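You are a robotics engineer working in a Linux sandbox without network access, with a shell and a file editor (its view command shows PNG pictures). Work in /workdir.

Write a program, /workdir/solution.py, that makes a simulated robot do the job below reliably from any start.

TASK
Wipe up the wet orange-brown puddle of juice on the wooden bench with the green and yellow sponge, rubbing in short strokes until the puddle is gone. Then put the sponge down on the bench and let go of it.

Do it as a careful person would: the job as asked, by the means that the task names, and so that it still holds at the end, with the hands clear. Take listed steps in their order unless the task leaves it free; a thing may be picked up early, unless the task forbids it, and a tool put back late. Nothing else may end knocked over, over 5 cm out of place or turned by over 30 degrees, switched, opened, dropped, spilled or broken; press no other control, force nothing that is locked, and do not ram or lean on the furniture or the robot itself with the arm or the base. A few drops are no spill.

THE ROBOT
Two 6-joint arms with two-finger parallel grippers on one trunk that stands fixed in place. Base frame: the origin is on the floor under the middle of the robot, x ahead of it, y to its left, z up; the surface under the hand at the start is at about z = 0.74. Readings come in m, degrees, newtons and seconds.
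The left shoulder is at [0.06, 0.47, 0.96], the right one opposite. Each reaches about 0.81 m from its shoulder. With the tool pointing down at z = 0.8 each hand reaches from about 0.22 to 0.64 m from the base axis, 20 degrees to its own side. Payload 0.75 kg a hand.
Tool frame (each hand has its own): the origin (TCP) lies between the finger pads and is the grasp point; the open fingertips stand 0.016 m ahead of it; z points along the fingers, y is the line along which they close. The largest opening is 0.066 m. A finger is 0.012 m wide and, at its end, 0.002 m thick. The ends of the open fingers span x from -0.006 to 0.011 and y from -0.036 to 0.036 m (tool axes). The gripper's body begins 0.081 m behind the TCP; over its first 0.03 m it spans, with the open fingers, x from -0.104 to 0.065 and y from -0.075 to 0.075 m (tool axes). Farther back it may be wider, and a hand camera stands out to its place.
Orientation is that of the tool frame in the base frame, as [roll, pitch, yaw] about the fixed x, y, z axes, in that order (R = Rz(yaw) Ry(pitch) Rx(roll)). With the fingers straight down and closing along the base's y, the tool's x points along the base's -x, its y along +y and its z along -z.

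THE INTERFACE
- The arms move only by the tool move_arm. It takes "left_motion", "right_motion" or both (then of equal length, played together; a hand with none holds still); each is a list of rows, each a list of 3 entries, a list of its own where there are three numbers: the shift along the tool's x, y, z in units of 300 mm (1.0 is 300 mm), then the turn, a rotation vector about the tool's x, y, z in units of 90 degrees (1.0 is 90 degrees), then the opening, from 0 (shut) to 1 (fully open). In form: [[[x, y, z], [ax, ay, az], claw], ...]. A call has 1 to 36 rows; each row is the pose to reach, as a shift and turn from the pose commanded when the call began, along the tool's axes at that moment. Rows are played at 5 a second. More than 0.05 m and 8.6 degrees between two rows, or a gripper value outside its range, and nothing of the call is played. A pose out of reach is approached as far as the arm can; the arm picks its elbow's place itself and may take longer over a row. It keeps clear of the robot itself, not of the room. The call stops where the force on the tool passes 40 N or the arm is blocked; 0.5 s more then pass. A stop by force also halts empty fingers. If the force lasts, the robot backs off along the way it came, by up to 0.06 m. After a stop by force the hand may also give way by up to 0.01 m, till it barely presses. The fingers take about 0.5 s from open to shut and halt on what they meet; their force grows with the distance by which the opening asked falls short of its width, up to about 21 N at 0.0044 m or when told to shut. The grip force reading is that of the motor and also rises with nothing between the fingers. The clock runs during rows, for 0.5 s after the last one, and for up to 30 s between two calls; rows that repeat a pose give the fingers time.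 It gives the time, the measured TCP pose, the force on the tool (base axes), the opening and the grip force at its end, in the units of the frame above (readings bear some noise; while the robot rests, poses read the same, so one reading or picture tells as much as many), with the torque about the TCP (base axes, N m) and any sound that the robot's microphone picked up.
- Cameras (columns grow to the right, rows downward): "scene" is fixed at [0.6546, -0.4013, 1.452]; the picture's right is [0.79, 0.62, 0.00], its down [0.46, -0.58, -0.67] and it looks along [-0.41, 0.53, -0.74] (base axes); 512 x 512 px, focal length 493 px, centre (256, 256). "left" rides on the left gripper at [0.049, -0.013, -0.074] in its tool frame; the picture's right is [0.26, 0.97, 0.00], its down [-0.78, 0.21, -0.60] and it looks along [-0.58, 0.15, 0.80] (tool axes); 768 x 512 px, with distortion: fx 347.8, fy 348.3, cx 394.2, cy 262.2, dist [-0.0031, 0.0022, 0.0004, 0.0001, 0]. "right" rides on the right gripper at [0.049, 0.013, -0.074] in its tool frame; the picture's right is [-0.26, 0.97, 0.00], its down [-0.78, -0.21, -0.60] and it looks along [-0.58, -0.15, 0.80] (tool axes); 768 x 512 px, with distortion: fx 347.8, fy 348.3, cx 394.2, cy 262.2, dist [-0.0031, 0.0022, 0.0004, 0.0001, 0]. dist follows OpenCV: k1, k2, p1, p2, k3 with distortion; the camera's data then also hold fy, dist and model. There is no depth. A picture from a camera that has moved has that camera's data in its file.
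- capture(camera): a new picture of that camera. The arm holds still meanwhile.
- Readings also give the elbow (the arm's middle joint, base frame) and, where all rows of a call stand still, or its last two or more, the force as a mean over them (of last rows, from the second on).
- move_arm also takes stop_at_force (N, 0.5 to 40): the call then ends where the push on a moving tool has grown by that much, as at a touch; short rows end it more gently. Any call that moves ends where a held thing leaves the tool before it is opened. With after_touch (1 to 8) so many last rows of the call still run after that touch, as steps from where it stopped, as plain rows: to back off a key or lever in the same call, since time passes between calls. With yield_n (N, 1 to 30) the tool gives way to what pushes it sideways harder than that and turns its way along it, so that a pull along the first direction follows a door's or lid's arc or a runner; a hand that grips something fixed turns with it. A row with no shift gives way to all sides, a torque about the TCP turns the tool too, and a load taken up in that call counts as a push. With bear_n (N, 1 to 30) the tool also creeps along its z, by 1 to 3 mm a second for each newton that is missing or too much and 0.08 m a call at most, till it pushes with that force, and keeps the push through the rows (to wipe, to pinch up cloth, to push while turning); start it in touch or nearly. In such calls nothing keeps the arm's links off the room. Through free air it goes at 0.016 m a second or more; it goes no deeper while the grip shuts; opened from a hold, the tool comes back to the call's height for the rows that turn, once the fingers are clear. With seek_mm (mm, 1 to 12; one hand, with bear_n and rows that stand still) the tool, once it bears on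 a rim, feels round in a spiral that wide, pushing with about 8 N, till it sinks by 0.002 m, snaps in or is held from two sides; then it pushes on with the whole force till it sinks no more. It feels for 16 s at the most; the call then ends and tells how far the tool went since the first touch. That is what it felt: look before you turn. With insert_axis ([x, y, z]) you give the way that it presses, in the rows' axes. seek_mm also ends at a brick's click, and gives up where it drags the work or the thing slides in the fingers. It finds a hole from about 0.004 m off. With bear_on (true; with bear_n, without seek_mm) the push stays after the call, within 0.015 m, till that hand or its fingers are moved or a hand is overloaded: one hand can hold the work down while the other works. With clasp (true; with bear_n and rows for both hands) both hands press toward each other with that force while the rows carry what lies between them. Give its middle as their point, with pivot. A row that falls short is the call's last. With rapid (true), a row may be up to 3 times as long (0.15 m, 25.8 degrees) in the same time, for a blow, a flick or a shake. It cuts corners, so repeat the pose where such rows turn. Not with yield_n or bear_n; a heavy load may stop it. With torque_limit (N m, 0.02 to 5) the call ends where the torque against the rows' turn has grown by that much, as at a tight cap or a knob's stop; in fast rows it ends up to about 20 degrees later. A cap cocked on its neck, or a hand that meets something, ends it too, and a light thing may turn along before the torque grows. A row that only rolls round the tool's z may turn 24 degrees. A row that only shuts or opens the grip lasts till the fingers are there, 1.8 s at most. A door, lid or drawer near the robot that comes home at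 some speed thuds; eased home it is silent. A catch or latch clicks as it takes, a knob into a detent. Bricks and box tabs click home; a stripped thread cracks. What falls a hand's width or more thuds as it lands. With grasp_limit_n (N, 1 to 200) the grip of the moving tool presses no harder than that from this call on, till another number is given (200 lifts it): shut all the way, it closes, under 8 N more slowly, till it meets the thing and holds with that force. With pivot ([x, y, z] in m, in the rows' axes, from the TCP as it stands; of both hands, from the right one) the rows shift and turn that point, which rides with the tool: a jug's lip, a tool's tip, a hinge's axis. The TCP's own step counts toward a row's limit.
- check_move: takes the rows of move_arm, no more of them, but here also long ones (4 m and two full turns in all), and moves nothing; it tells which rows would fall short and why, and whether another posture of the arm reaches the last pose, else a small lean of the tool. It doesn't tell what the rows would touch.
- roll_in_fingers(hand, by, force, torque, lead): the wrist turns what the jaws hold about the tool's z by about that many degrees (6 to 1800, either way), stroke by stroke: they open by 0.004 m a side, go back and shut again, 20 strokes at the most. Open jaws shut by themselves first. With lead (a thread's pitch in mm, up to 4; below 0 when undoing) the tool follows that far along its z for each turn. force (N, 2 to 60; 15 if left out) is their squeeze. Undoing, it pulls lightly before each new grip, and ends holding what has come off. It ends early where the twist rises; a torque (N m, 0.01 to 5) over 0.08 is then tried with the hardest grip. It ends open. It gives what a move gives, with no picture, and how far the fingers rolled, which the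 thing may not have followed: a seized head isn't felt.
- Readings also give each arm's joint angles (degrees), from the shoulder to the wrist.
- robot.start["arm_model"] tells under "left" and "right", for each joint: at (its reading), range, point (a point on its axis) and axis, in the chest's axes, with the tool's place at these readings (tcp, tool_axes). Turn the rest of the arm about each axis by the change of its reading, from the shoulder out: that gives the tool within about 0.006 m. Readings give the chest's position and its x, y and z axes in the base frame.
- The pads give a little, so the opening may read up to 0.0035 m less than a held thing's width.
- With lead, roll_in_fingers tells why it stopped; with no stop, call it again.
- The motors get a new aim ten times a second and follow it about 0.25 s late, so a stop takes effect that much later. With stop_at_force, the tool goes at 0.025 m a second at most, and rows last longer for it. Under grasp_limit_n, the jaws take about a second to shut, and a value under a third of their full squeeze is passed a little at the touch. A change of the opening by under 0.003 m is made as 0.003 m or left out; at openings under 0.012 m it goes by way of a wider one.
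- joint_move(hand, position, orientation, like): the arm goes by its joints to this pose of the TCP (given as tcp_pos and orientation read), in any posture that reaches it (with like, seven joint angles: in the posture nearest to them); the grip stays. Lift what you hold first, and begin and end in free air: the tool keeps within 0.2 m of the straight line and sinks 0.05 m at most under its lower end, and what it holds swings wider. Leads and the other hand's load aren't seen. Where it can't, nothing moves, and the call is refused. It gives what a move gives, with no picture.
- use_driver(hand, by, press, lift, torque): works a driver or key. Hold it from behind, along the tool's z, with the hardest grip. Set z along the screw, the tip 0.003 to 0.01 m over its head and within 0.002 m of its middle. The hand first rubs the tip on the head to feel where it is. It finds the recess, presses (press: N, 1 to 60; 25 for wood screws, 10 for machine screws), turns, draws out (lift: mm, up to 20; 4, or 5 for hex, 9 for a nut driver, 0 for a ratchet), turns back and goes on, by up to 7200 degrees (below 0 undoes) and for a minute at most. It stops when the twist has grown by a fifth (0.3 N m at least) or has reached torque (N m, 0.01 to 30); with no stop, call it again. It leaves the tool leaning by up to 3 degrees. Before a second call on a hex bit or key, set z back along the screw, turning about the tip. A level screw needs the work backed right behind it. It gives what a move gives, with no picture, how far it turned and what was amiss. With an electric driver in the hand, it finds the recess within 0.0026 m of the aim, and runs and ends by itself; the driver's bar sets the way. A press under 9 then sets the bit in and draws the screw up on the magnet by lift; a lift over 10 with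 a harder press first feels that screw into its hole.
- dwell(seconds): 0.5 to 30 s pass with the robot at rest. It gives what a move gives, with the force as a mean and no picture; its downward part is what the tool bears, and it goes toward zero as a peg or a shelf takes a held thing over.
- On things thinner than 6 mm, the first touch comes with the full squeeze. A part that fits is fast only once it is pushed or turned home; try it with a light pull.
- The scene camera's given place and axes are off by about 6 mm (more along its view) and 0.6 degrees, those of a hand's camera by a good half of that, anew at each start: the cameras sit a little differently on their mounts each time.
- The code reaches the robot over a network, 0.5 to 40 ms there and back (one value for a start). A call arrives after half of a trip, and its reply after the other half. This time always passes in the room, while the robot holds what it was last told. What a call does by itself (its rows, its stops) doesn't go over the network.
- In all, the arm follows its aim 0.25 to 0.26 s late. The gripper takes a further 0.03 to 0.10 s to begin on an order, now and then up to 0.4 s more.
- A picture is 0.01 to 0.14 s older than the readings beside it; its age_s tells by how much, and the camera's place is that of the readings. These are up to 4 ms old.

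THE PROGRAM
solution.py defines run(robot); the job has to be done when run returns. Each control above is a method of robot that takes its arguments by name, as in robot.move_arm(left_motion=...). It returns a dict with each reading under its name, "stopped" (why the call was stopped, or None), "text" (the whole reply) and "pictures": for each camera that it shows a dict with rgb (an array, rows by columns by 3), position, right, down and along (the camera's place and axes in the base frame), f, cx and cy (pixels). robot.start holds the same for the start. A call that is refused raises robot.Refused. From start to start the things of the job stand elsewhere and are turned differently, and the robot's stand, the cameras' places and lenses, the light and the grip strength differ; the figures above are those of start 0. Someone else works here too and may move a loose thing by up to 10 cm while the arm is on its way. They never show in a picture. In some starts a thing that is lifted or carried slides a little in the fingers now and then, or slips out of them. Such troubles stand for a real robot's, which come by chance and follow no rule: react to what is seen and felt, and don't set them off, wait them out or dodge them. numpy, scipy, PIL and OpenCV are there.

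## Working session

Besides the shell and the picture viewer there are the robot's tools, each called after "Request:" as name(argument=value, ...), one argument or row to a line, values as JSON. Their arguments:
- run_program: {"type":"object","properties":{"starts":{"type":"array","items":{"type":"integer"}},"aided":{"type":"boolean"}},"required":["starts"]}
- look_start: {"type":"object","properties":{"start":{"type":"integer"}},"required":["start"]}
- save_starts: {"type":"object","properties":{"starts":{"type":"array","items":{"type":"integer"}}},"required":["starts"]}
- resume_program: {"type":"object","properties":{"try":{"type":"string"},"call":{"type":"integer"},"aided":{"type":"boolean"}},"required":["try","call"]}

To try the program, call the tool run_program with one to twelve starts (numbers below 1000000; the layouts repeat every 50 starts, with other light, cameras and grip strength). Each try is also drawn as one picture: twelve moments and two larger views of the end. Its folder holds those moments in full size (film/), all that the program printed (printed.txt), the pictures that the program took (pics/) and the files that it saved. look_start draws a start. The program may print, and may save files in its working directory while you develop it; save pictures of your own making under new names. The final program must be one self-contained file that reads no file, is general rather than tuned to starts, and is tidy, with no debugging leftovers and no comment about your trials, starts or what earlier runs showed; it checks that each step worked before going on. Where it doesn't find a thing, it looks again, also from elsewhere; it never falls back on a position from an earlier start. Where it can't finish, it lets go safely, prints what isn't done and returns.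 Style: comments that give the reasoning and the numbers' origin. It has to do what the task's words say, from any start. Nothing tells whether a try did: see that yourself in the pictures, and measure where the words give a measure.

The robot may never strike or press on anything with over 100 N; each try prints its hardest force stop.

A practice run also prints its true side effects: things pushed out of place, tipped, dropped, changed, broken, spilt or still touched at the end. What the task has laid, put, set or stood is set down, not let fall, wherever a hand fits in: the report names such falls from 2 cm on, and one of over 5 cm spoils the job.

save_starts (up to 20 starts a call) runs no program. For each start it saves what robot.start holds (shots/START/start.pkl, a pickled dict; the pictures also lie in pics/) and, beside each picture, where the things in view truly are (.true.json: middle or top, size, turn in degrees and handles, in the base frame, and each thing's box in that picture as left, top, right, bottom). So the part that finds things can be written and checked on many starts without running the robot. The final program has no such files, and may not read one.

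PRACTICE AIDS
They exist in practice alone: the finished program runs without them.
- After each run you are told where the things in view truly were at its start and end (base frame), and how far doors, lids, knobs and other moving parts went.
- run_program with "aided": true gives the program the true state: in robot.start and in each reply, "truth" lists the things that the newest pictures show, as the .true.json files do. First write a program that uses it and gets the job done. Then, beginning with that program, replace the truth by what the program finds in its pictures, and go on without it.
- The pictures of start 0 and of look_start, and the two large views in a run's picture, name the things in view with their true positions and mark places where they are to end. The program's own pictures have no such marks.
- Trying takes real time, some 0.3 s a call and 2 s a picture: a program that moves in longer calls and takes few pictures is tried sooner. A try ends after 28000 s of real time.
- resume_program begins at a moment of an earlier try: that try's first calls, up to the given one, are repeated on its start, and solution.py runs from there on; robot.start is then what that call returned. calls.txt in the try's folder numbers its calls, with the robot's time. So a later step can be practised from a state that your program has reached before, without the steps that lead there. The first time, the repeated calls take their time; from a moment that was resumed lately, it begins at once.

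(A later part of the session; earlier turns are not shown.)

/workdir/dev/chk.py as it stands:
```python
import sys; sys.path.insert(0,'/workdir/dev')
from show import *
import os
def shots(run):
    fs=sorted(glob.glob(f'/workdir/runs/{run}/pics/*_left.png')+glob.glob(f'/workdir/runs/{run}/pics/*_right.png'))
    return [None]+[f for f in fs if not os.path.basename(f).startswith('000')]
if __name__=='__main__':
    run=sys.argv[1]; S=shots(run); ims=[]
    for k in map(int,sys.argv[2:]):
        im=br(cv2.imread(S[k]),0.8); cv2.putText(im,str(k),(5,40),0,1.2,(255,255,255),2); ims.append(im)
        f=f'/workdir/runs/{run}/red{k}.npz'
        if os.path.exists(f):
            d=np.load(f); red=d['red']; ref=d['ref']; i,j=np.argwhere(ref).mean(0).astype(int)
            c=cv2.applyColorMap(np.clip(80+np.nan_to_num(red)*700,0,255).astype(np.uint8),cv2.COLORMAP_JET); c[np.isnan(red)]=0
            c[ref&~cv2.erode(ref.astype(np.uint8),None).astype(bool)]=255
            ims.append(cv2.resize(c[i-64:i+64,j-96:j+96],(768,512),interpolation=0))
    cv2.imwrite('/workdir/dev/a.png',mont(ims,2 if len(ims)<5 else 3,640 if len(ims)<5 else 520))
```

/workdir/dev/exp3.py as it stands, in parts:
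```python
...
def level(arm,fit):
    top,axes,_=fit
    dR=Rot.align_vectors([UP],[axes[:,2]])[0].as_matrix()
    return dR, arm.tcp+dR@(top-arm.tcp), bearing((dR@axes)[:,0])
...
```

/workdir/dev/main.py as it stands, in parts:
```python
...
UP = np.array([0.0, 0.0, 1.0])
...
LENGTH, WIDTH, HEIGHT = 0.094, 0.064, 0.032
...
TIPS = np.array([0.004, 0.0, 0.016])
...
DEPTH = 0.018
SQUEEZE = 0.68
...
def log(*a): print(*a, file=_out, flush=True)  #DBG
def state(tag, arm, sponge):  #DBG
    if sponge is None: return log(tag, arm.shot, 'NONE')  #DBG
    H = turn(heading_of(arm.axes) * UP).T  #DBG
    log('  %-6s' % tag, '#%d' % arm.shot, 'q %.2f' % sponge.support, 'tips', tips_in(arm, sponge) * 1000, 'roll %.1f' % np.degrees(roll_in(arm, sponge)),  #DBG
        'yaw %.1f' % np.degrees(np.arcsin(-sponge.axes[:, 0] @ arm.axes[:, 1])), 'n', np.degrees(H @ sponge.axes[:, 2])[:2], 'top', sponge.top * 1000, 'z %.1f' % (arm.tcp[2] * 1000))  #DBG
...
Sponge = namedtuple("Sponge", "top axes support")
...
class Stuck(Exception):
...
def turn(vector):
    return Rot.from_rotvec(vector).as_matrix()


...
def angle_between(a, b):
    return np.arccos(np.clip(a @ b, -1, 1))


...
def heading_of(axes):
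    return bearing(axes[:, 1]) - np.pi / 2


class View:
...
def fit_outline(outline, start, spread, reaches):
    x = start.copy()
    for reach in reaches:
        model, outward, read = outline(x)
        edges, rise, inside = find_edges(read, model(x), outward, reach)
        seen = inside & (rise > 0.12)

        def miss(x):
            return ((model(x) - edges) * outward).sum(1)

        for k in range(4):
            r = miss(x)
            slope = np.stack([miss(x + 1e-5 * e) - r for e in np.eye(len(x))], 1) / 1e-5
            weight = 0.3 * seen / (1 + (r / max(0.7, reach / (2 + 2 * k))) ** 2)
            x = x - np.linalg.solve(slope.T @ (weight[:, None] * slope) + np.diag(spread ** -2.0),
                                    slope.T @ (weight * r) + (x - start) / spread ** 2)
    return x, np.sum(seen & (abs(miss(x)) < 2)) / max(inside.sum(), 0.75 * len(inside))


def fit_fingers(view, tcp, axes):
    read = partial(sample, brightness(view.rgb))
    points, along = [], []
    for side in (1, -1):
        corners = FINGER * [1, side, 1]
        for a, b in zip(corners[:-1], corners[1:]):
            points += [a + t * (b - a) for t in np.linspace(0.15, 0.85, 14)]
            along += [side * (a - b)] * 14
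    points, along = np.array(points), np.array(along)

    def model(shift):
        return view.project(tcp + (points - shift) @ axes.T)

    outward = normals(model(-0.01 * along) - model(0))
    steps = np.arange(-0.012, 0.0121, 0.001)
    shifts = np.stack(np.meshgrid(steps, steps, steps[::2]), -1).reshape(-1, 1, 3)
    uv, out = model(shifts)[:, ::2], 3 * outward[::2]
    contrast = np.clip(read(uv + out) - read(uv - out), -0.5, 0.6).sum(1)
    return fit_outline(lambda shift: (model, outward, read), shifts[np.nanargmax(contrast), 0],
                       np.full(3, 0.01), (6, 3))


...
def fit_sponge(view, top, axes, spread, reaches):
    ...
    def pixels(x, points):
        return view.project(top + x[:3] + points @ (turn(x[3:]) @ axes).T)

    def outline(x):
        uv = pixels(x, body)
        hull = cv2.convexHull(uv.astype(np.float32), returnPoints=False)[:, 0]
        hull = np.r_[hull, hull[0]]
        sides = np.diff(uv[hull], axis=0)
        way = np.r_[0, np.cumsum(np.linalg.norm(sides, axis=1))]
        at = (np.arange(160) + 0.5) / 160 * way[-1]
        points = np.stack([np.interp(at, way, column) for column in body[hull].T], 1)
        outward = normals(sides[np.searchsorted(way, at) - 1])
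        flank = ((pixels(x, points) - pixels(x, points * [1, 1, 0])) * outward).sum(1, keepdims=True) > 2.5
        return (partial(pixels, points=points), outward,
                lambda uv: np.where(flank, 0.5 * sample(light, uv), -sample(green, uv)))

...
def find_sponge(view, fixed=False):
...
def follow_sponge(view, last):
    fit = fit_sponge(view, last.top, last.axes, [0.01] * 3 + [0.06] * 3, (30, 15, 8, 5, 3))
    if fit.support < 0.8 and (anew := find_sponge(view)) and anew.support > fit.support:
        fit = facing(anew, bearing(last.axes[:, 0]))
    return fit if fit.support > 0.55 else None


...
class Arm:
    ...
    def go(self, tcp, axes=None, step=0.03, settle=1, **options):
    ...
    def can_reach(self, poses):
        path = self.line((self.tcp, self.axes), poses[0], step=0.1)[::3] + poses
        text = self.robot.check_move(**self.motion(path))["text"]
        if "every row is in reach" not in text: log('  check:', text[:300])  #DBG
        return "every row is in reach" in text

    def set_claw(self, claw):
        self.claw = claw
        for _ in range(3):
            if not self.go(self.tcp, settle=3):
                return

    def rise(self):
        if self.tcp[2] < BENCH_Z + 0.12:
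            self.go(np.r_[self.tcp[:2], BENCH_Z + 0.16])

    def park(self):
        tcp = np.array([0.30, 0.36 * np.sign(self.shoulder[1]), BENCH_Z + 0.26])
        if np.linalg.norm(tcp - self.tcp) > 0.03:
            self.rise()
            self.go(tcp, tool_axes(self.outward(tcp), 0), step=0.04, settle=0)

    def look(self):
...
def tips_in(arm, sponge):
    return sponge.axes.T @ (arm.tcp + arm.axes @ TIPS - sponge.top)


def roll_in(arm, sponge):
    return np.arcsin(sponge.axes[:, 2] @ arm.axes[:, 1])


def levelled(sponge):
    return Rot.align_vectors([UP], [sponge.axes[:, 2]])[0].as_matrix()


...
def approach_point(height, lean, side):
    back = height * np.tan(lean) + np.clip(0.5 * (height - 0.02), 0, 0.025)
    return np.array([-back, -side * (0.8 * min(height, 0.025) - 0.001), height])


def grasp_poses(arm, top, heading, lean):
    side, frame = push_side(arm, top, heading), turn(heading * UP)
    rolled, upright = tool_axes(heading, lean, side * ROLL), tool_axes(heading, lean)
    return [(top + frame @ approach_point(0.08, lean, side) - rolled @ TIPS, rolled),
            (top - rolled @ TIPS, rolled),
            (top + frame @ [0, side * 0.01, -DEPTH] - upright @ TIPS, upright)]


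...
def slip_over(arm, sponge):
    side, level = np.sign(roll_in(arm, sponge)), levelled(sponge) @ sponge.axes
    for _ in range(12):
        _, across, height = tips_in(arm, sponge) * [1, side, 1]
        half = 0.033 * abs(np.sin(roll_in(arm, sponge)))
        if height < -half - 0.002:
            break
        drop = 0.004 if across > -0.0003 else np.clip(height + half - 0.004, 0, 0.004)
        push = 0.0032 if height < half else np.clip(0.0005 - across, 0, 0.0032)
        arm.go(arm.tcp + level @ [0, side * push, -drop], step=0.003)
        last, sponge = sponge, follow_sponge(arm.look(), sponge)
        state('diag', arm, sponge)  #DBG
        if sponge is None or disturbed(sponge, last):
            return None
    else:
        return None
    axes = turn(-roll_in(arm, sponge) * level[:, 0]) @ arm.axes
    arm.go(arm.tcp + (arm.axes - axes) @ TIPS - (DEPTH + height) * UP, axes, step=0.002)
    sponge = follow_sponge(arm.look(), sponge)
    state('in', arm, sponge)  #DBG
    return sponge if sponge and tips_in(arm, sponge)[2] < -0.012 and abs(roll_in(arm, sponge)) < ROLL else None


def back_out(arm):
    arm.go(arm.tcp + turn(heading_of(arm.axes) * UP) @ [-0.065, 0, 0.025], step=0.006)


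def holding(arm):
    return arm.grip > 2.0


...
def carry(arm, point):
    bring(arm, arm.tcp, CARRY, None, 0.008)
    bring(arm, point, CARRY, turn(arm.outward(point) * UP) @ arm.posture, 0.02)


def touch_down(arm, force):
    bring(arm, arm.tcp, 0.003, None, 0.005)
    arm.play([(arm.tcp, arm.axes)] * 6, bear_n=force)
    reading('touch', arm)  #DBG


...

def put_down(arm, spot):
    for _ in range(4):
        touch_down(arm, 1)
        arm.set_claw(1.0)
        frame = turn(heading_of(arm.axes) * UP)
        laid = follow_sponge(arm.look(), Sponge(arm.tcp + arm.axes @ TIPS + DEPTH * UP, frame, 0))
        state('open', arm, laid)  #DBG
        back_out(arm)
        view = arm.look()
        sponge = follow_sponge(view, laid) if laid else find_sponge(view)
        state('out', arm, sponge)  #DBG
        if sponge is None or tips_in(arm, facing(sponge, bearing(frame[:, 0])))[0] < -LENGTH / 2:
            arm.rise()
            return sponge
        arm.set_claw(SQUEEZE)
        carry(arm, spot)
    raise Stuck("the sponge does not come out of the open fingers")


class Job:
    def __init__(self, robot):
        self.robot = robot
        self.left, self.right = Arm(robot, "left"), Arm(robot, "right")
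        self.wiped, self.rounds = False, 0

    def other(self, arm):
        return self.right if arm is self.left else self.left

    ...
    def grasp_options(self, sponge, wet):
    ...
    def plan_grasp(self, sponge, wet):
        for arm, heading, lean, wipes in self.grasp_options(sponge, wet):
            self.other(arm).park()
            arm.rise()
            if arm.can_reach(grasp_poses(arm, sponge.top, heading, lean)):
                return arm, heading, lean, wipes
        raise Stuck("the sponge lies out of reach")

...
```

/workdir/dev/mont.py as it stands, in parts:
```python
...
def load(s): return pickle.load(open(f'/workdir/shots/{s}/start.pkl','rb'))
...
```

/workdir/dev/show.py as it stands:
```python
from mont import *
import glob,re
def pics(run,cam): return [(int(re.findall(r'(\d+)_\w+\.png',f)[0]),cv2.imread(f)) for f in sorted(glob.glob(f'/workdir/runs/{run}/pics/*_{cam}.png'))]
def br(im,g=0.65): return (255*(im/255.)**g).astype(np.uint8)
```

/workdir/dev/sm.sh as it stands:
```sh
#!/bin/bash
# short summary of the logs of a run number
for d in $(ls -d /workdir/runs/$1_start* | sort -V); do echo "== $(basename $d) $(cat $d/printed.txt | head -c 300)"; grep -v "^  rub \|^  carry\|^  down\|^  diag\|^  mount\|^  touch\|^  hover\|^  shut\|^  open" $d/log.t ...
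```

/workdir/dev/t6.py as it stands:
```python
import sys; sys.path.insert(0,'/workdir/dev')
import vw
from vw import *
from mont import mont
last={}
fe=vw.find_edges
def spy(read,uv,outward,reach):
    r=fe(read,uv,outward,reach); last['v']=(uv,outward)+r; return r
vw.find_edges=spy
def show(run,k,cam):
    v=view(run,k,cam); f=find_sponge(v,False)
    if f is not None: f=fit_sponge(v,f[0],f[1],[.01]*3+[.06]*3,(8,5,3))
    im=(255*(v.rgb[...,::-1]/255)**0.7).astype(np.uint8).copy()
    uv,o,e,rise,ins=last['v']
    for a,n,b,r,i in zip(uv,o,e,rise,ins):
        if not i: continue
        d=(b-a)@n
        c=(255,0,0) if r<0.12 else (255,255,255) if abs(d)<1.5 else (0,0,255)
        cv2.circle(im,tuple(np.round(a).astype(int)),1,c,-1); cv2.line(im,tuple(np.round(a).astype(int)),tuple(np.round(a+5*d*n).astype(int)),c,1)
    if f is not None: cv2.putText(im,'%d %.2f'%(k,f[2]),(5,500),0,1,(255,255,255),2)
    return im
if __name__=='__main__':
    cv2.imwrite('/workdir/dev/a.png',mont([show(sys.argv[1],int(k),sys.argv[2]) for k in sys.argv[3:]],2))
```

```bash
cd /workdir; cp dev/main.py dev/main_v1.py; dev/sm.sh 012
```

```text
== 012_start0 
puddle [501.  123.1 740. ] 5592 ref (([499.9, 122.1, 740. ]), 4852) spot [300.   0. 772.]
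grasp left top [281.  -96.5 772. ] swing 45 lean 15 wipes True
  in     #11 q 0.98 tips [ -2.7  -0.9 -18.8] roll -0.0 yaw 0.0 n [ 0.  -2.3] top [ 294.9 -110.9  768.4] z 766.0
  STOP   t 21.8 tcp [ 291.7 -111.1  767. ] F [-7.8 24.8  0.6] gap 43.9 grip 5.8 stopped in row 1 (left hand): the held thing 
rub 6 places [462.9 138.1 533.6 112.6]
left 0.14 [] max 0.049 mean 0.013 nan 0.42
  out    #13 q 0.96 tips [-72.5  -2.8  -1.1] roll 3.5 yaw 2.5 n [ 1.8 -0.6] top [309.4  -4.1 764.1] z 781.8
left 0.07 [] max 0.033 mean 0.005 nan 0.00
END wiped True 82.0
== 012_start1 
puddle [394.8 148.  740. ] 5056 ref (([407.5, 145.6, 740. ]), 5384) spot [300.   0. 772.]
grasp right top [403.1 -38.8 772. ] swing -32 lean 5 wipes False
  in     #11 q 0.96 tips [  0.7   1.1 -18. ] roll -0.6 yaw -0.6 n [0.3 0.3] top [408.7 -26.  770. ] z 768.2
  STOP   t 24.0 tcp [411.8 -22.2 768.6] F [-1.9 -2.6 -0.2] gap 44.3 grip 5.9 stopped in row 1 (right hand): the held thing le
  out    #13 q 1.00 tips [-70.    1.   -0.6] roll -1.6 yaw -1.1 n [-0.3  0.1] top [302.3  -2.3 770.3] z 785.6
grasp left top [302.3  -2.3 770.3] swing -53 lean 5 wipes True
  RETRY
grasp left top [309.4  -0.7 773.7] swing -54 lean 5 wipes True
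  in     #28 q 0.89 tips [  0.5   0.6 -17.2] roll 0.5 yaw -0.9 n [-1.7 -0.5] top [309.6  -8.8 768.3] z 767.5
  STOP   t 71.1 tcp [307.  -12.7 767.3] F [-0.2 -0.7  2.3] gap 44.6 grip 5.4 stopped in row 2 (left hand): the held thing lef
rub 6 places [362.6 168.1 424.  132.7]
left 0.14 [] max 0.027 mean -0.010 nan 0.50
  out    #30 q 0.99 tips [-67.7  -0.6  -7.6] roll 1.9 yaw -1.6 n [-2.5  0.9] top [300.3   4.5 770.4] z 776.2
left 0.07 [] max 0.032 mean 0.004 nan 0.00
END wiped True 125.7
== 012_start2 
puddle [447.1 157.6 740. ] 5236 ref (([449.1, 170.9, 740. ]), 4876) spot [300.   0. 772.]
grasp left top [ 355.  -109.1  772. ] swing 17 lean 25 wipes True
  in     #11 q 0.94 tips [ -3.2  -1.2 -18.7] roll -0.6 yaw 0.2 n [ 2.  -0.4] top [ 361.9 -108.8  765.6] z 763.4
rub 6 places [411.6 174.  477.6 145.5]
left 0.14 [] max 0.028 mean 0.004 nan 0.00
  out    #13 q 0.96 tips [-69.8  -0.8  -5.1] roll 0.6 yaw -1.5 n [1.7 0.8] top [306.6  -6.5 763.1] z 776.4
left 0.07 [] max 0.028 mean 0.002 nan 0.00
END wiped True 77.6
== 012_start3 
puddle [401.7  89.8 740. ] 4928 ref (([418.4,  90.8, 740. ]), 5656) spot [300.   0. 772.]
grasp right top [ 462.9 -134.4  772. ] swing 88 lean 5 wipes False
  in     #11 q 0.99 tips [  5.1   0.3 -19.3] roll -0.9 yaw 4.8 n [ 4.3 -1.2] top [ 475.4 -119.3  766.7] z 763.0
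  STOP   t 24.2 tcp [ 468.1 -113.   763.8] F [3.2 1.9 1. ] gap 42.9 grip 5.6 stopped in row 2 (right hand): the held thing le
out 13 NONE
search found True [250.5 -87.3 772. ] 0.99375
grasp left top [250.5 -87.3 772. ] swing -56 lean 15 wipes True
  in     #30 q 0.97 tips [ -8.    0.  -14.6] roll 0.5 yaw 1.8 n [-0.  -4.1] top [249.2 -95.5 770.9] z 772.8
rub 6 places [371.5 112.5 429.6  72.1]
left 0.14 [] max 0.034 mean 0.006 nan 0.00
  out    #32 q 0.97 tips [-78.8   0.5  -1.8] roll 4.2 yaw 1.9 n [-3.8 -1.1] top [308.2 -12.8 777.2] z 786.6
left 0.07 [] max 0.030 mean 0.001 nan 0.00
END wiped True 122.6
== 012_start5 
puddle [397.8 104.2 740. ] 5344 ref (([398.8,  92.7, 740. ]), 5424) spot [300.   0. 772.]
grasp right top [ 247.4 -164.5  772. ] swing -42 lean 5 wipes False
  in     #12 q 0.95 tips [  1.9   0.7 -18.6] roll 1.7 yaw -2.6 n [0.8 1.8] top [ 252.9 -155.   768.3] z 765.9
  STOP   t 23.7 tcp [ 257.3 -152.8  766.4] F [0.9 5.1 0. ] gap 46.2 grip 5.7 stopped in row 2 (right hand): the held thing le
  out    #14 q 0.99 tips [-67.6   0.6 -11.3] roll 0.4 yaw 0.1 n [1.1 0.7] top [298.5  -0.4 766.5] z 772.6
grasp left top [298.5  -0.4 766.5] swing -54 lean 5 wipes True
  in     #25 q 0.98 tips [  2.6   0.4 -18.6] roll 0.5 yaw -1.9 n [-3.   0.2] top [301.4  -4.4 772.3] z 770.2
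  STOP   t 61.6 tcp [301.6 -10.2 770.1] F [-1.1  2.2  0.9] gap 44.8 grip 5.2 stopped in row 2 (left hand): the held thing lef
rub 6 places [365.2 128.2 427.8  86.4]
left 0.14 [] max 0.026 mean 0.001 nan 0.00
  out    #27 q 0.97 tips [-67.8   0.   -2.1] roll 3.1 yaw -1.0 n [-1.8  2. ] top [302.5   0.6 773.6] z 785.9
left 0.07 [] max 0.030 mean 0.003 nan 0.00
END wiped True 115.9
== 012_start6 
puddle [447.9 110.9 740. ] 5268 ref (([451.9, 116.3, 740. ]), 5208) spot [300.   0. 772.]
grasp left top [494.9  -8.9 772. ] swing -1 lean 25 wipes True
  in     #12 q 0.82 tips [ -3.4   0.2 -17. ] roll 0.1 yaw 0.1 n [ 1.6 -0.7] top [509.2  -1.2 765.9] z 765.3
  STOP   t 21.7 tcp [505.4   3.9 764.9] F [ 3.6 -3.1  1.7] gap 38.0 grip 8.6 stopped in row 2 (left hand): the held thing lef
rub 6 places [413.  128.1 478.3  97.4]
left 0.14 [] max 0.036 mean 0.013 nan 0.11
  out    #14 q 0.88 tips [-74.4  -1.1  -4.9] roll 2.3 yaw -0.1 n [ 0.8 -0.1] top [311.4  -8.5 763.8] z 776.1
left 0.07 [] max 0.032 mean 0.003 nan 0.00
END wiped True 78.2
== 012_start17 
puddle [410.9  99.  740. ] 5092 ref (([399.1, 119.7, 740. ]), 5128) spot [300.   0. 772.]
grasp right top [ 473.3 -108.4  772. ] swing -89 lean 5 wipes False
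  in     #11 q 0.97 tips [  1.9   0.1 -18.9] roll 0.6 yaw -1.8 n [ 2.1 -0.9] top [ 472.4 -101.3  769.9] z 767.1
  STOP   t 24.4 tcp [ 476.2 -104.3  768. ] F [2.5 3.2 1.4] gap 46.2 grip 5.2 stopped in row 2 (right hand): the held thing le
  out    #13 q 0.96 tips [-68.4  -0.5  -8.8] roll -1.8 yaw 3.0 n [ 0.4 -1.5] top [305.2  -7.7 768.5] z 776.4
grasp left top [305.2  -7.7 768.5] swing -57 lean 5 wipes True
  in     #23 q 0.99 tips [ -2.7   0.5 -19.2] roll 0.6 yaw 0.8 n [0.9 2.5] top [312.6  -1.5 770.5] z 767.6
rub 6 places [380.2 120.8 439.8  82.8]
left 0.14 [] max 0.025 mean 0.005 nan 0.00
  out    #25 q 0.99 tips [-76.   -1.8  -4.3] roll -0.8 yaw 3.0 n [2.3 0.1] top [306.7  -6.2 766.1] z 781.1
left 0.07 [] max 0.024 mean -0.003 nan 0.00
END wiped True 117.6
== 012_start19 
puddle [454.3 155.6 740. ] 4572 ref (([460.3, 147.3, 740. ]), 5516) spot [300.   0. 772.]
grasp left top [264.3  68.5 772. ] swing -86 lean 5 wipes True
  in     #12 q 0.94 tips [  1.6  -0.  -18.2] roll 0.8 yaw -1.3 n [ 0.6 -1.6] top [272.2  54.2 767.3] z 765.4
rub 6 places [421.7 170.3 481.5 145.1]
left 0.14 [] max 0.019 mean -0.003 nan 0.00
  out    #14 q 1.00 tips [-71.   -0.2 -13.3] roll 3.0 yaw 3.7 n [-2.3 -0.7] top [303.1   1.2 770.1] z 770.2
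left 0.07 [] max 0.026 mean -0.001 nan 0.00
END wiped True 77.3
```

```bash
cd /workdir; sed -n '/grasp left/,/grasp left/p' runs/012_start1/log.txt | head -14 | cut -c1-140; echo; sed -n '/  in     #11/,/#30/p' runs/012_start3/log.txt | cut -c1-140; grep -A4 "  in  " runs/012_start6/log.txt | cut -c1-120; python3 dev/chk.py 012_start3 11 12 13 14
```

```text
grasp left top [302.3  -2.3 770.3] swing -53 lean 5 wipes True
  hover  #14 q 0.85 tips [-32.  -29.1  79.8] roll 11.1 yaw 0.3 n [-5.9  3.3] top [304.7  -3.7 773.4] z 867.0
  down   #15 q 0.69 tips [-11.9 -20.5  40.1] roll 12.0 yaw -1.5 n [-4.9  7.3] top [308.    3.2 775. ] z 832.6
  down   #16 q 0.99 tips [-18.3 -10.2  32.8] roll 0.4 yaw -0.6 n [-1.1 -0.5] top [302.8  -6.5 769.1] z 817.9
  RETRY
grasp left top [309.4  -0.7 773.7] swing -54 lean 5 wipes True

  in     #11 q 0.99 tips [  5.1   0.3 -19.3] roll -0.9 yaw 4.8 n [ 4.3 -1.2] top [ 475.4 -119.3  766.7] z 763.0
  STOP   t 24.2 tcp [ 468.1 -113.   763.8] F [3.2 1.9 1. ] gap 42.9 grip 5.6 stopped in row 2 (right hand): the held thing left the tool; th
  shut   t 26.1 tcp [ 468.2 -113.   763.8] F [0.6 0.1 0.1] gap 45.9 grip 5.4 
  carry  t 27.2 tcp [ 464.9 -115.4  764.6] F [ 8.8  7.2 -8.5] gap 45.9 grip 5.1 
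  carry  t 28.4 tcp [ 466.6 -113.6  776.1] F [-1.6 -1.4 -7.1] gap 45.9 grip 5.3 
  carry  t 31.3 tcp [304.2  -2.5 783.3] F [-1.9 -7.5 -4.8] gap 45.9 grip 5.3 
  carry  t 32.8 tcp [306.1   2.5 782.8] F [ -5.6 -11.7   3.6] gap 45.9 grip 5.4 
  carry  t 34.4 tcp [305.9   1.1 770.5] F [1.8 3.7 3.9] gap 45.9 grip 5.2 
  touch  t 36.1 tcp [305.7   0.3 765. ] F [-0.5 -1.2  5.2] gap 45.9 grip 5.2 
  open   #12 q 0.94 tips [  5.1  -0.  -17. ] roll 2.5 yaw 5.2 n [1.8 3.3] top [301.4  -6.9 765.3] z 764.3
out 13 NONE
search found True [250.5 -87.3 772. ] 0.99375
grasp left top [250.5 -87.3 772. ] swing -56 lean 15 wipes True
  hover  #14 q 0.99 tips [-59.8 -18.6  76.8] roll 3.4 yaw 1.2 n [ 1.3 -4.3] top [250.4 -91.2 772.5] z 865.5
  down   #15 q 0.89 tips [-26.4 -14.9  48.2] roll 7.7 yaw -0.8 n [ 1.9 -5.1] top [245.3 -93.3 774.2] z 837.8
  down   #16 q 0.95 tips [-13.9 -23.6  25.3] roll 7.7 yaw 0.1 n [ 0.5 -4.5] top [243.8 -93.7 774.1] z 813.7
  down   #17 q 0.97 tips [-12.8 -21.9  24.4] roll 7.9 yaw 0.2 n [ 0.4 -4.5] top [243.6 -93.6 774.1] z 812.9
  down   #18 q 0.97 tips [-12.6 -21.7  24.4] roll 8.0 yaw 0.3 n [ 0.4 -4.4] top [243.6 -93.6 774.2] z 813.0
  diag   #19 q 0.96 tips [-12.4 -21.5  24.6] roll 8.0 yaw 0.3 n [ 0.4 -4.5] top [243.6 -93.5 774.2] z 813.2
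  diag   #20 q 0.97 tips [-12.3 -21.5  23.9] roll 7.9 yaw 0.3 n [ 0.4 -4.5] top [243.4 -93.3 774. ] z 812.3
  diag   #21 q 0.95 tips [ -9.9 -18.   21.3] roll 8.0 yaw 0.5 n [ 0.2 -4.5] top [243.4 -93.3 774. ] z 809.9
  diag   #22 q 0.95 tips [ -9.6 -15.9  17.6] roll 8.1 yaw 0.7 n [ 0.1 -4.4] top [243.2 -93.5 773.7] z 806.1
  diag   #23 q 0.95 tips [-10.6 -12.7  12.9] roll 7.7 yaw 0.6 n [ 0.1 -4.7] top [242.7 -93.2 773.3] z 801.2
  diag   #24 q 0.95 tips [-9.4 -8.6  8.5] roll 7.9 yaw 0.7 n [ 0.2 -4.6] top [242.2 -92.7 773.3] z 797.2
  diag   #25 q 0.94 tips [-10.3  -4.9   4.1] roll 7.8 yaw 0.6 n [ 0.4 -4.7] top [241.9 -92.3 773.3] z 793.1
  diag   #26 q 0.95 tips [-9.  -0.8 -0.3] roll 8.2 yaw 0.6 n [ 0.4 -4.4] top [241.8 -91.9 773.4] z 789.2
  diag   #27 q 0.97 tips [-7.3  0.1 -0.7] roll 8.5 yaw 1.0 n [-0.3 -4. ] top [244.  -92.  773.2] z 788.6
  diag   #28 q 0.94 tips [-7.8  1.  -3. ] roll 8.6 yaw 1.9 n [-0.3 -4. ] top [246.1 -94.2 773.3] z 786.4
  diag   #29 q 0.96 tips [-8.   0.9 -8.7] roll 8.3 yaw 2.4 n [-0.2 -4.2] top [247.2 -95.5 773.3] z 780.9
  in     #30 q 0.97 tips [ -8.    0.  -14.6] roll 0.5 yaw 1.8 n [-0.  -4.1] top [249.2 -95.5 770.9] z 772.8
  in     #12 q 0.82 tips [ -3.4   0.2 -17. ] roll 0.1 yaw 0.1 n [ 1.6 -0.7] top [509.2  -1.2 765.9] z 765.3
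  STOP   t 21.7 tcp [505.4   3.9 764.9] F [ 3.6 -3.1  1.7] gap 38.0 grip 8.6 stopped in row 2 (left hand): the held thin
  shut   t 23.0 tcp [505.    3.7 765.7] F [-11.   11.9   1.4] gap 44.6 grip 5.9 
rub 6 places [413.  128.1 478.3  97.4]
  carry  t 24.1 tcp [502.4   6.1 765.5] F [ 9.7 -9.5 -7. ] gap 44.6 grip 6.0 
```

View /workdir/dev/a.png

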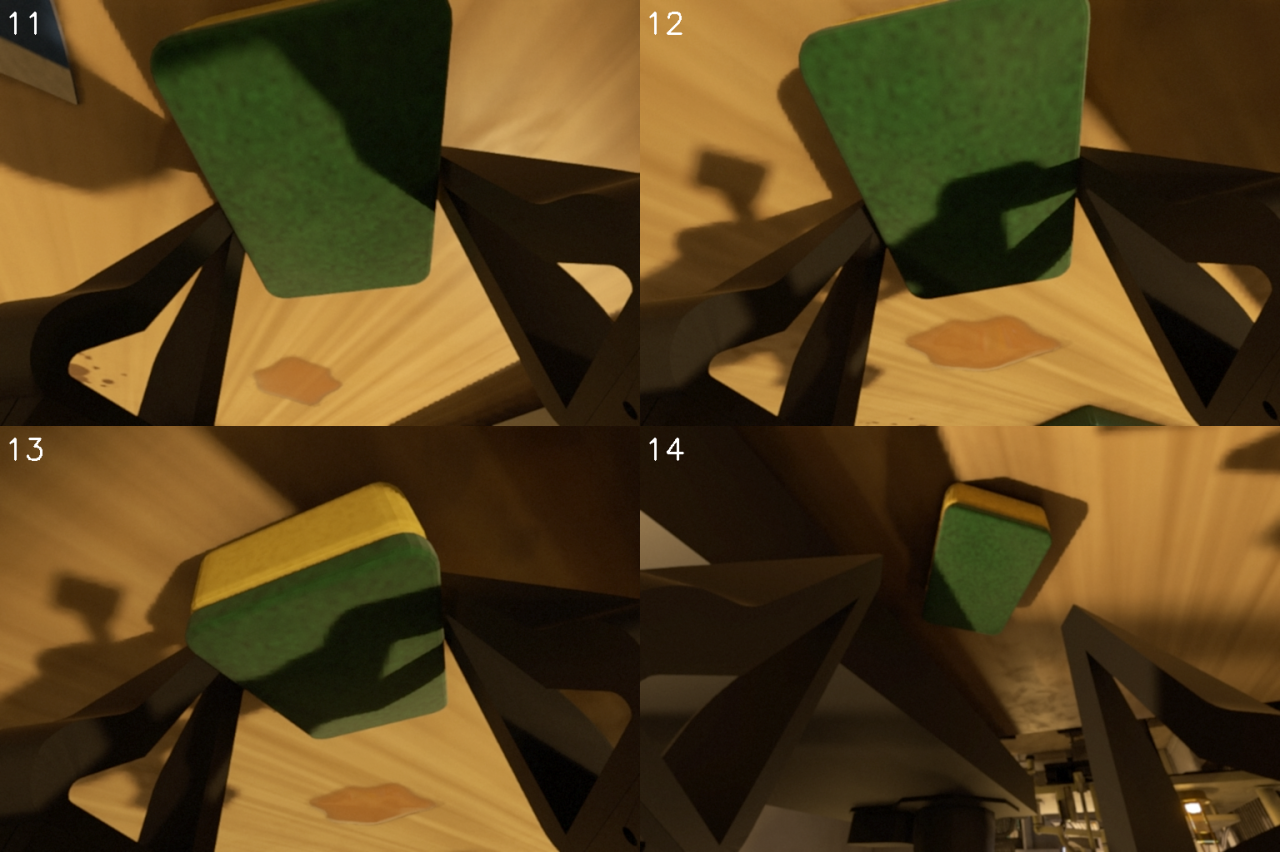

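```bash
cd /workdir; cat > dev/vw.py <<'E'
import json, cv2, numpy as np, os, glob
_d=os.getcwd(); os.chdir('/tmp'); exec(open('/workdir/dev/main.py').read()); os.chdir(_d)
def shots(run):
    fs=sorted(glob.glob(f'/workdir/runs/{run}/pics/*_left.png')+glob.glob(f'/workdir/runs/{run}/pics/*_right.png'))
    return [None]+[f for f in fs if not os.path.basename(f).startswith('000')]
def load_view(f):
    d=json.load(open(f[:-4]+'.json')); d['rgb']=cv2.imread(f)[...,::-1].copy()
    return View(d)
def view(run,k,cam=None): return load_view(shots(run)[k])
E
sed -i 's/f=find_sponge(v,False)/f=find_sponge(v)/' dev/t6.py; python3 dev/t6.py 012_start1 left 14 15 16 17
```

```text
(no output)
```

View /workdir/dev/a.png

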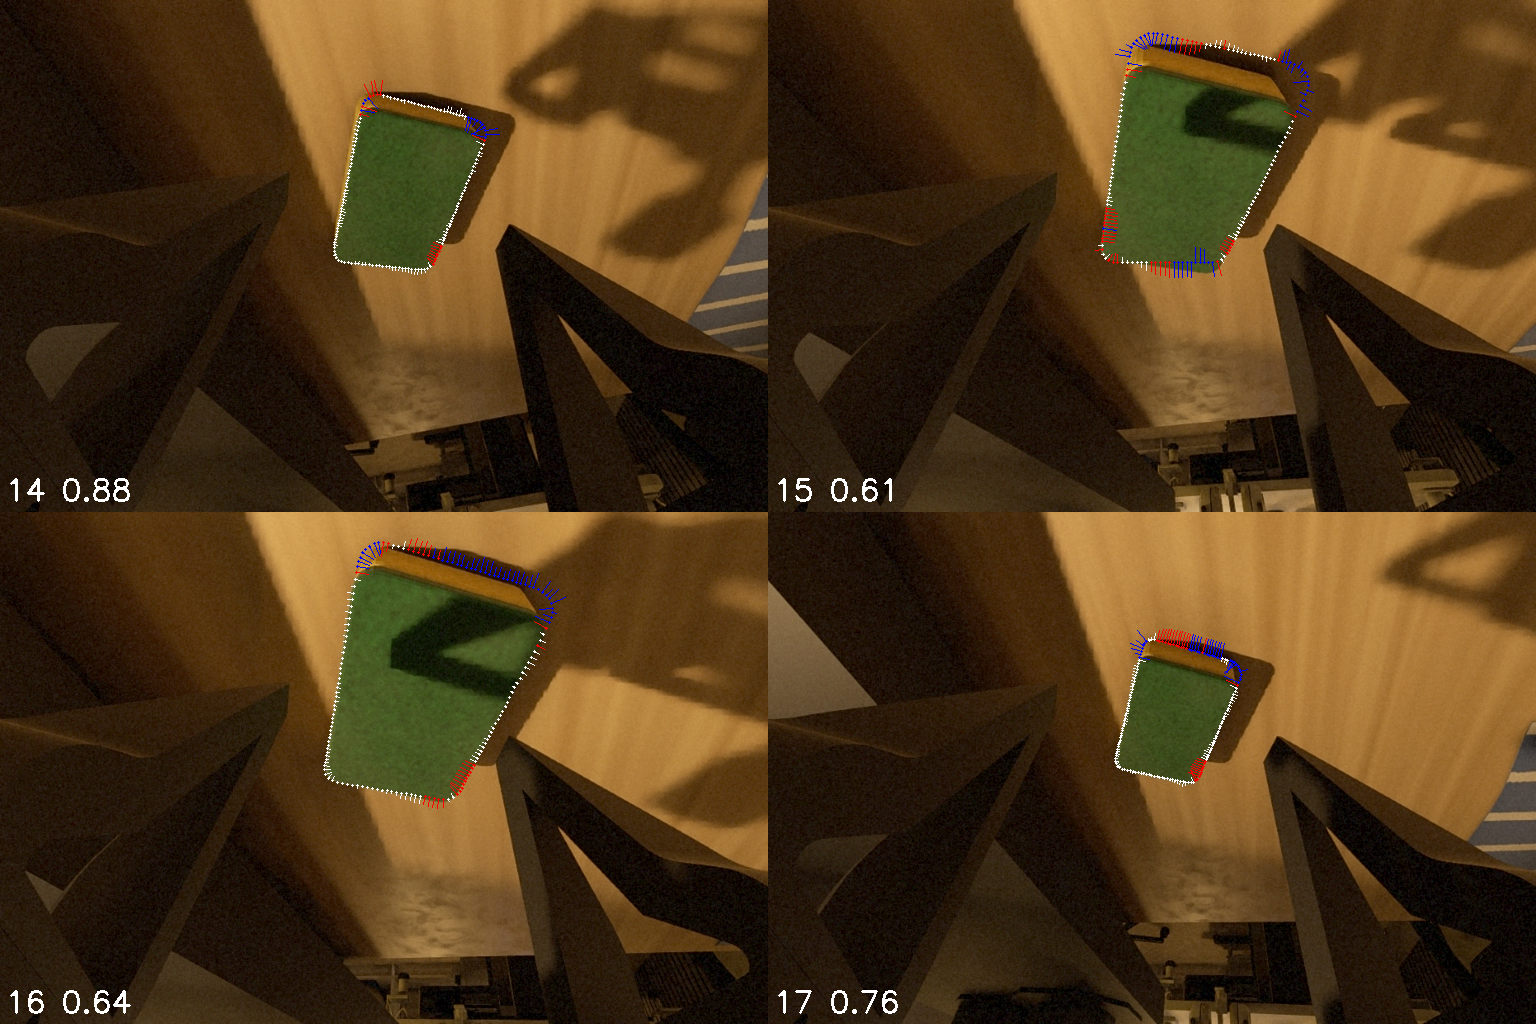

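```bash
cd /workdir; cat > dev/t7.py <<'E'
import sys; sys.path.insert(0,'/workdir/dev')
from vw import *
import re
from multiprocessing import Pool
def one(a):
    run,k,q,tag=a
    f=find_sponge(view(run,k))
    return run,k,tag,q,(0 if f is None else round(float(f.support),2)),(None if f is None else np.degrees(f.axes[:2,2]).round(1))
if __name__=='__main__':
    jobs=[]
    for pre in sys.argv[1:]:
      for d in sorted(glob.glob(f'/workdir/runs/{pre}_*')):
        for l in open(d+'/log.txt'):
            m=re.match(r'\s+(\w+)\s+#(\d+) q ([\d.]+)',l)
            if m: jobs.append((os.path.basename(d),int(m[2]),float(m[3]),m[1]))
    R=Pool(8).map(one,jobs)
    q=np.array([r[4] for r in R]); print(len(R),'mean',q.mean(),'<.85',(q<.85).sum(),'<.7',(q<.7).sum(),'none',(q==0).sum())
    for r in R:
        if r[4]<0.8: print(r)
E
nproc; python3 dev/t7.py 011 012 | head -1; python3 - <<'E'
s=open('dev/main.py').read()
s=s.replace("model, outward, read = outline(x)","model, outward, read = outline(x, reach)")
s=s.replace("lambda shift: (model, outward, read)","lambda shift, reach: (model, outward, read)")
s=s.replace("    def outline(x):","    def outline(x, reach):")
s=s.replace("""        flank = ((pixels(x, points) - pixels(x, points * [1, 1, 0])) * outward).sum(1, keepdims=True) > 2.5
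""","""        band = ((pixels(x, points) - pixels(x, points * [1, 1, 0])) * outward).sum(1, keepdims=True)
        flank = band > max(2.5, reach / 2)
""")
open('dev/main.py','w').write(s)
E
python3 dev/t7.py 011 012
```

```text
2
196 mean 0.8860204081632653 <.85 22 <.7 18 none 13
196 mean 0.8931122448979593 <.85 20 <.7 14 none 13
('011_start14', 10, 'diag', 0.89, 0, None)
('011_start14', 11, 'diag', 0.85, 0, None)
('011_start14', 12, 'in', 0.64, 0, None)
('011_start14', 19, 'open', 0.72, 0, None)
('011_start14', 20, 'out', 0.84, 0, None)
('011_start8', 11, 'diag', 0.78, 0.78, array([-0.4,  2.3]))
('011_start8', 27, 'out', 0.86, 0.62, array([0.3, 0.6]))
('012_start0', 13, 'out', 0.96, 0, None)
('012_start1', 30, 'out', 0.99, 0, None)
('012_start19', 14, 'out', 1.0, 0, None)
('012_start2', 12, 'open', 0.77, 0, None)
('012_start2', 13, 'out', 0.96, 0, None)
('012_start6', 12, 'in', 0.82, 0, None)
('012_start6', 13, 'open', 0.71, 0, None)
('012_start6', 14, 'out', 0.88, 0, None)
```

```bash
cd /workdir; python3 - <<'E'
s=open('dev/main.py').read()
s=s.replace("    back = height * np.tan(lean) + np.clip(0.5 * (height - 0.02), 0, 0.025)\n","    back = 0.002 + height * np.tan(lean) + np.clip(0.5 * (height - 0.02), 0, 0.025)\n")
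s=s.replace('''def levelled(sponge):''','''def square_up(arm, sponge, shift, step):
    skew = np.arcsin(sponge.axes[:, 0] @ arm.axes[:, 1])
    axes = turn(skew * UP) @ turn(-roll_in(arm, sponge) * sponge.axes[:, 0]) @ arm.axes
    arm.go(arm.tcp + (arm.axes - axes) @ TIPS + levelled(sponge) @ sponge.axes @ shift, axes, step)


def levelled(sponge):''')
s=s.replace("        _, across, height = tips_in(arm, sponge) * [1, side, 1]","        along, across, height = tips_in(arm, sponge) * [1, side, 1]")
s=s.replace("level @ [0, side * push, -drop]","level @ [np.clip(-0.002 - along, -0.002, 0.002), side * push, -drop]")
s=s.replace('''    axes = turn(-roll_in(arm, sponge) * level[:, 0]) @ arm.axes
    arm.go(arm.tcp + (arm.axes - axes) @ TIPS - (DEPTH + height) * UP, axes, step=0.002)
''','''    square_up(arm, sponge, [0, 0, -DEPTH - height], step=0.002)
''')
s=s.replace("@ [-0.065, 0, 0.025], step=0.006)","@ [-0.065, 0, 0.018], step=0.006)")
a=s.index('def put_down(arm, spot):'); b=s.index('class Job:')
s=s[:a]+'''def slide_off(arm):
    arm.set_claw(1.0)
    guess = Sponge(arm.tcp + arm.axes @ TIPS + DEPTH * UP, turn(heading_of(arm.axes) * UP), 0)
    laid = sponge = follow_sponge(arm.look(), guess)
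    state('open', arm, laid)  #DBG
    if laid is None:
        back_out(arm)
        return False
    for way in (0.006, 0.02, 0.02, 0.02, 0.02, 0.02):
        _, across, height = tips_in(arm, sponge)
        square_up(arm, sponge, [-way, -across, np.clip(-0.013 - height, 0, 0.007)], step=0.006)
        sponge = follow_sponge(arm.look(), sponge)
        state('out', arm, sponge)  #DBG
        if (sponge is None or np.linalg.norm(sponge.top - laid.top) > 0.03
                or angle_between(sponge.axes[:, 2], laid.axes[:, 2]) > 0.12):
            return False
        if tips_in(arm, sponge)[0] < -LENGTH / 2 - 0.012:
            return True
    return False


def put_down(arm, spot):
    for _ in range(4):
        touch_down(arm, 1)
        if slide_off(arm):
            break
        log('  REGRIP')  #DBG
        arm.set_claw(SQUEEZE)
        if not holding(arm):
            arm.set_claw(1.0)
            break
        carry(arm, spot)
    else:
        raise Stuck("the sponge does not come out of the open fingers")
    arm.rise()
    sponge = find_sponge(arm.look())
    state('lies', arm, sponge)  #DBG
    return sponge


'''+s[b:]
s=s.replace('''        for arm, heading, lean, wipes in self.grasp_options(sponge, wet):
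            self.other(arm).park()
            arm.rise()
            if arm.can_reach(grasp_poses(arm, sponge.top, heading, lean)):
                return arm, heading, lean, wipes
''','''        options = self.grasp_options(sponge, wet)
        for slack in (0.015, 0):
            for arm, heading, lean, wipes in options:
                self.other(arm).park()
                arm.rise()
                if arm.can_reach(grasp_poses(arm, sponge.top - [slack, 0, 0], heading, lean)):
                    return arm, heading, lean, wipes
''')
open('dev/main.py','w').write(s)
E
cp dev/main.py solution.py; python3 -c "import ast;ast.parse(open('solution.py').read())"; sed -i 's/\\|^  open"/\\|^  open\\|^  STOP.*held thing"/' dev/sm.sh; cat dev/sm.sh
```

```text
#!/bin/bash
# short summary of the logs of a run number
for d in $(ls -d /workdir/runs/$1_start* | sort -V); do echo "== $(basename $d) $(cat $d/printed.txt | head -c 300)"; grep -v "^  rub \|^  carry\|^  down\|^  diag\|^  mount\|^  touch\|^  hover\|^  shut\|^  open\|^  STOP.*held thing" $d/log.txt | sed 's/array//g; s/; the commanded.*//' | cut -c1-${2:-125}; done
```

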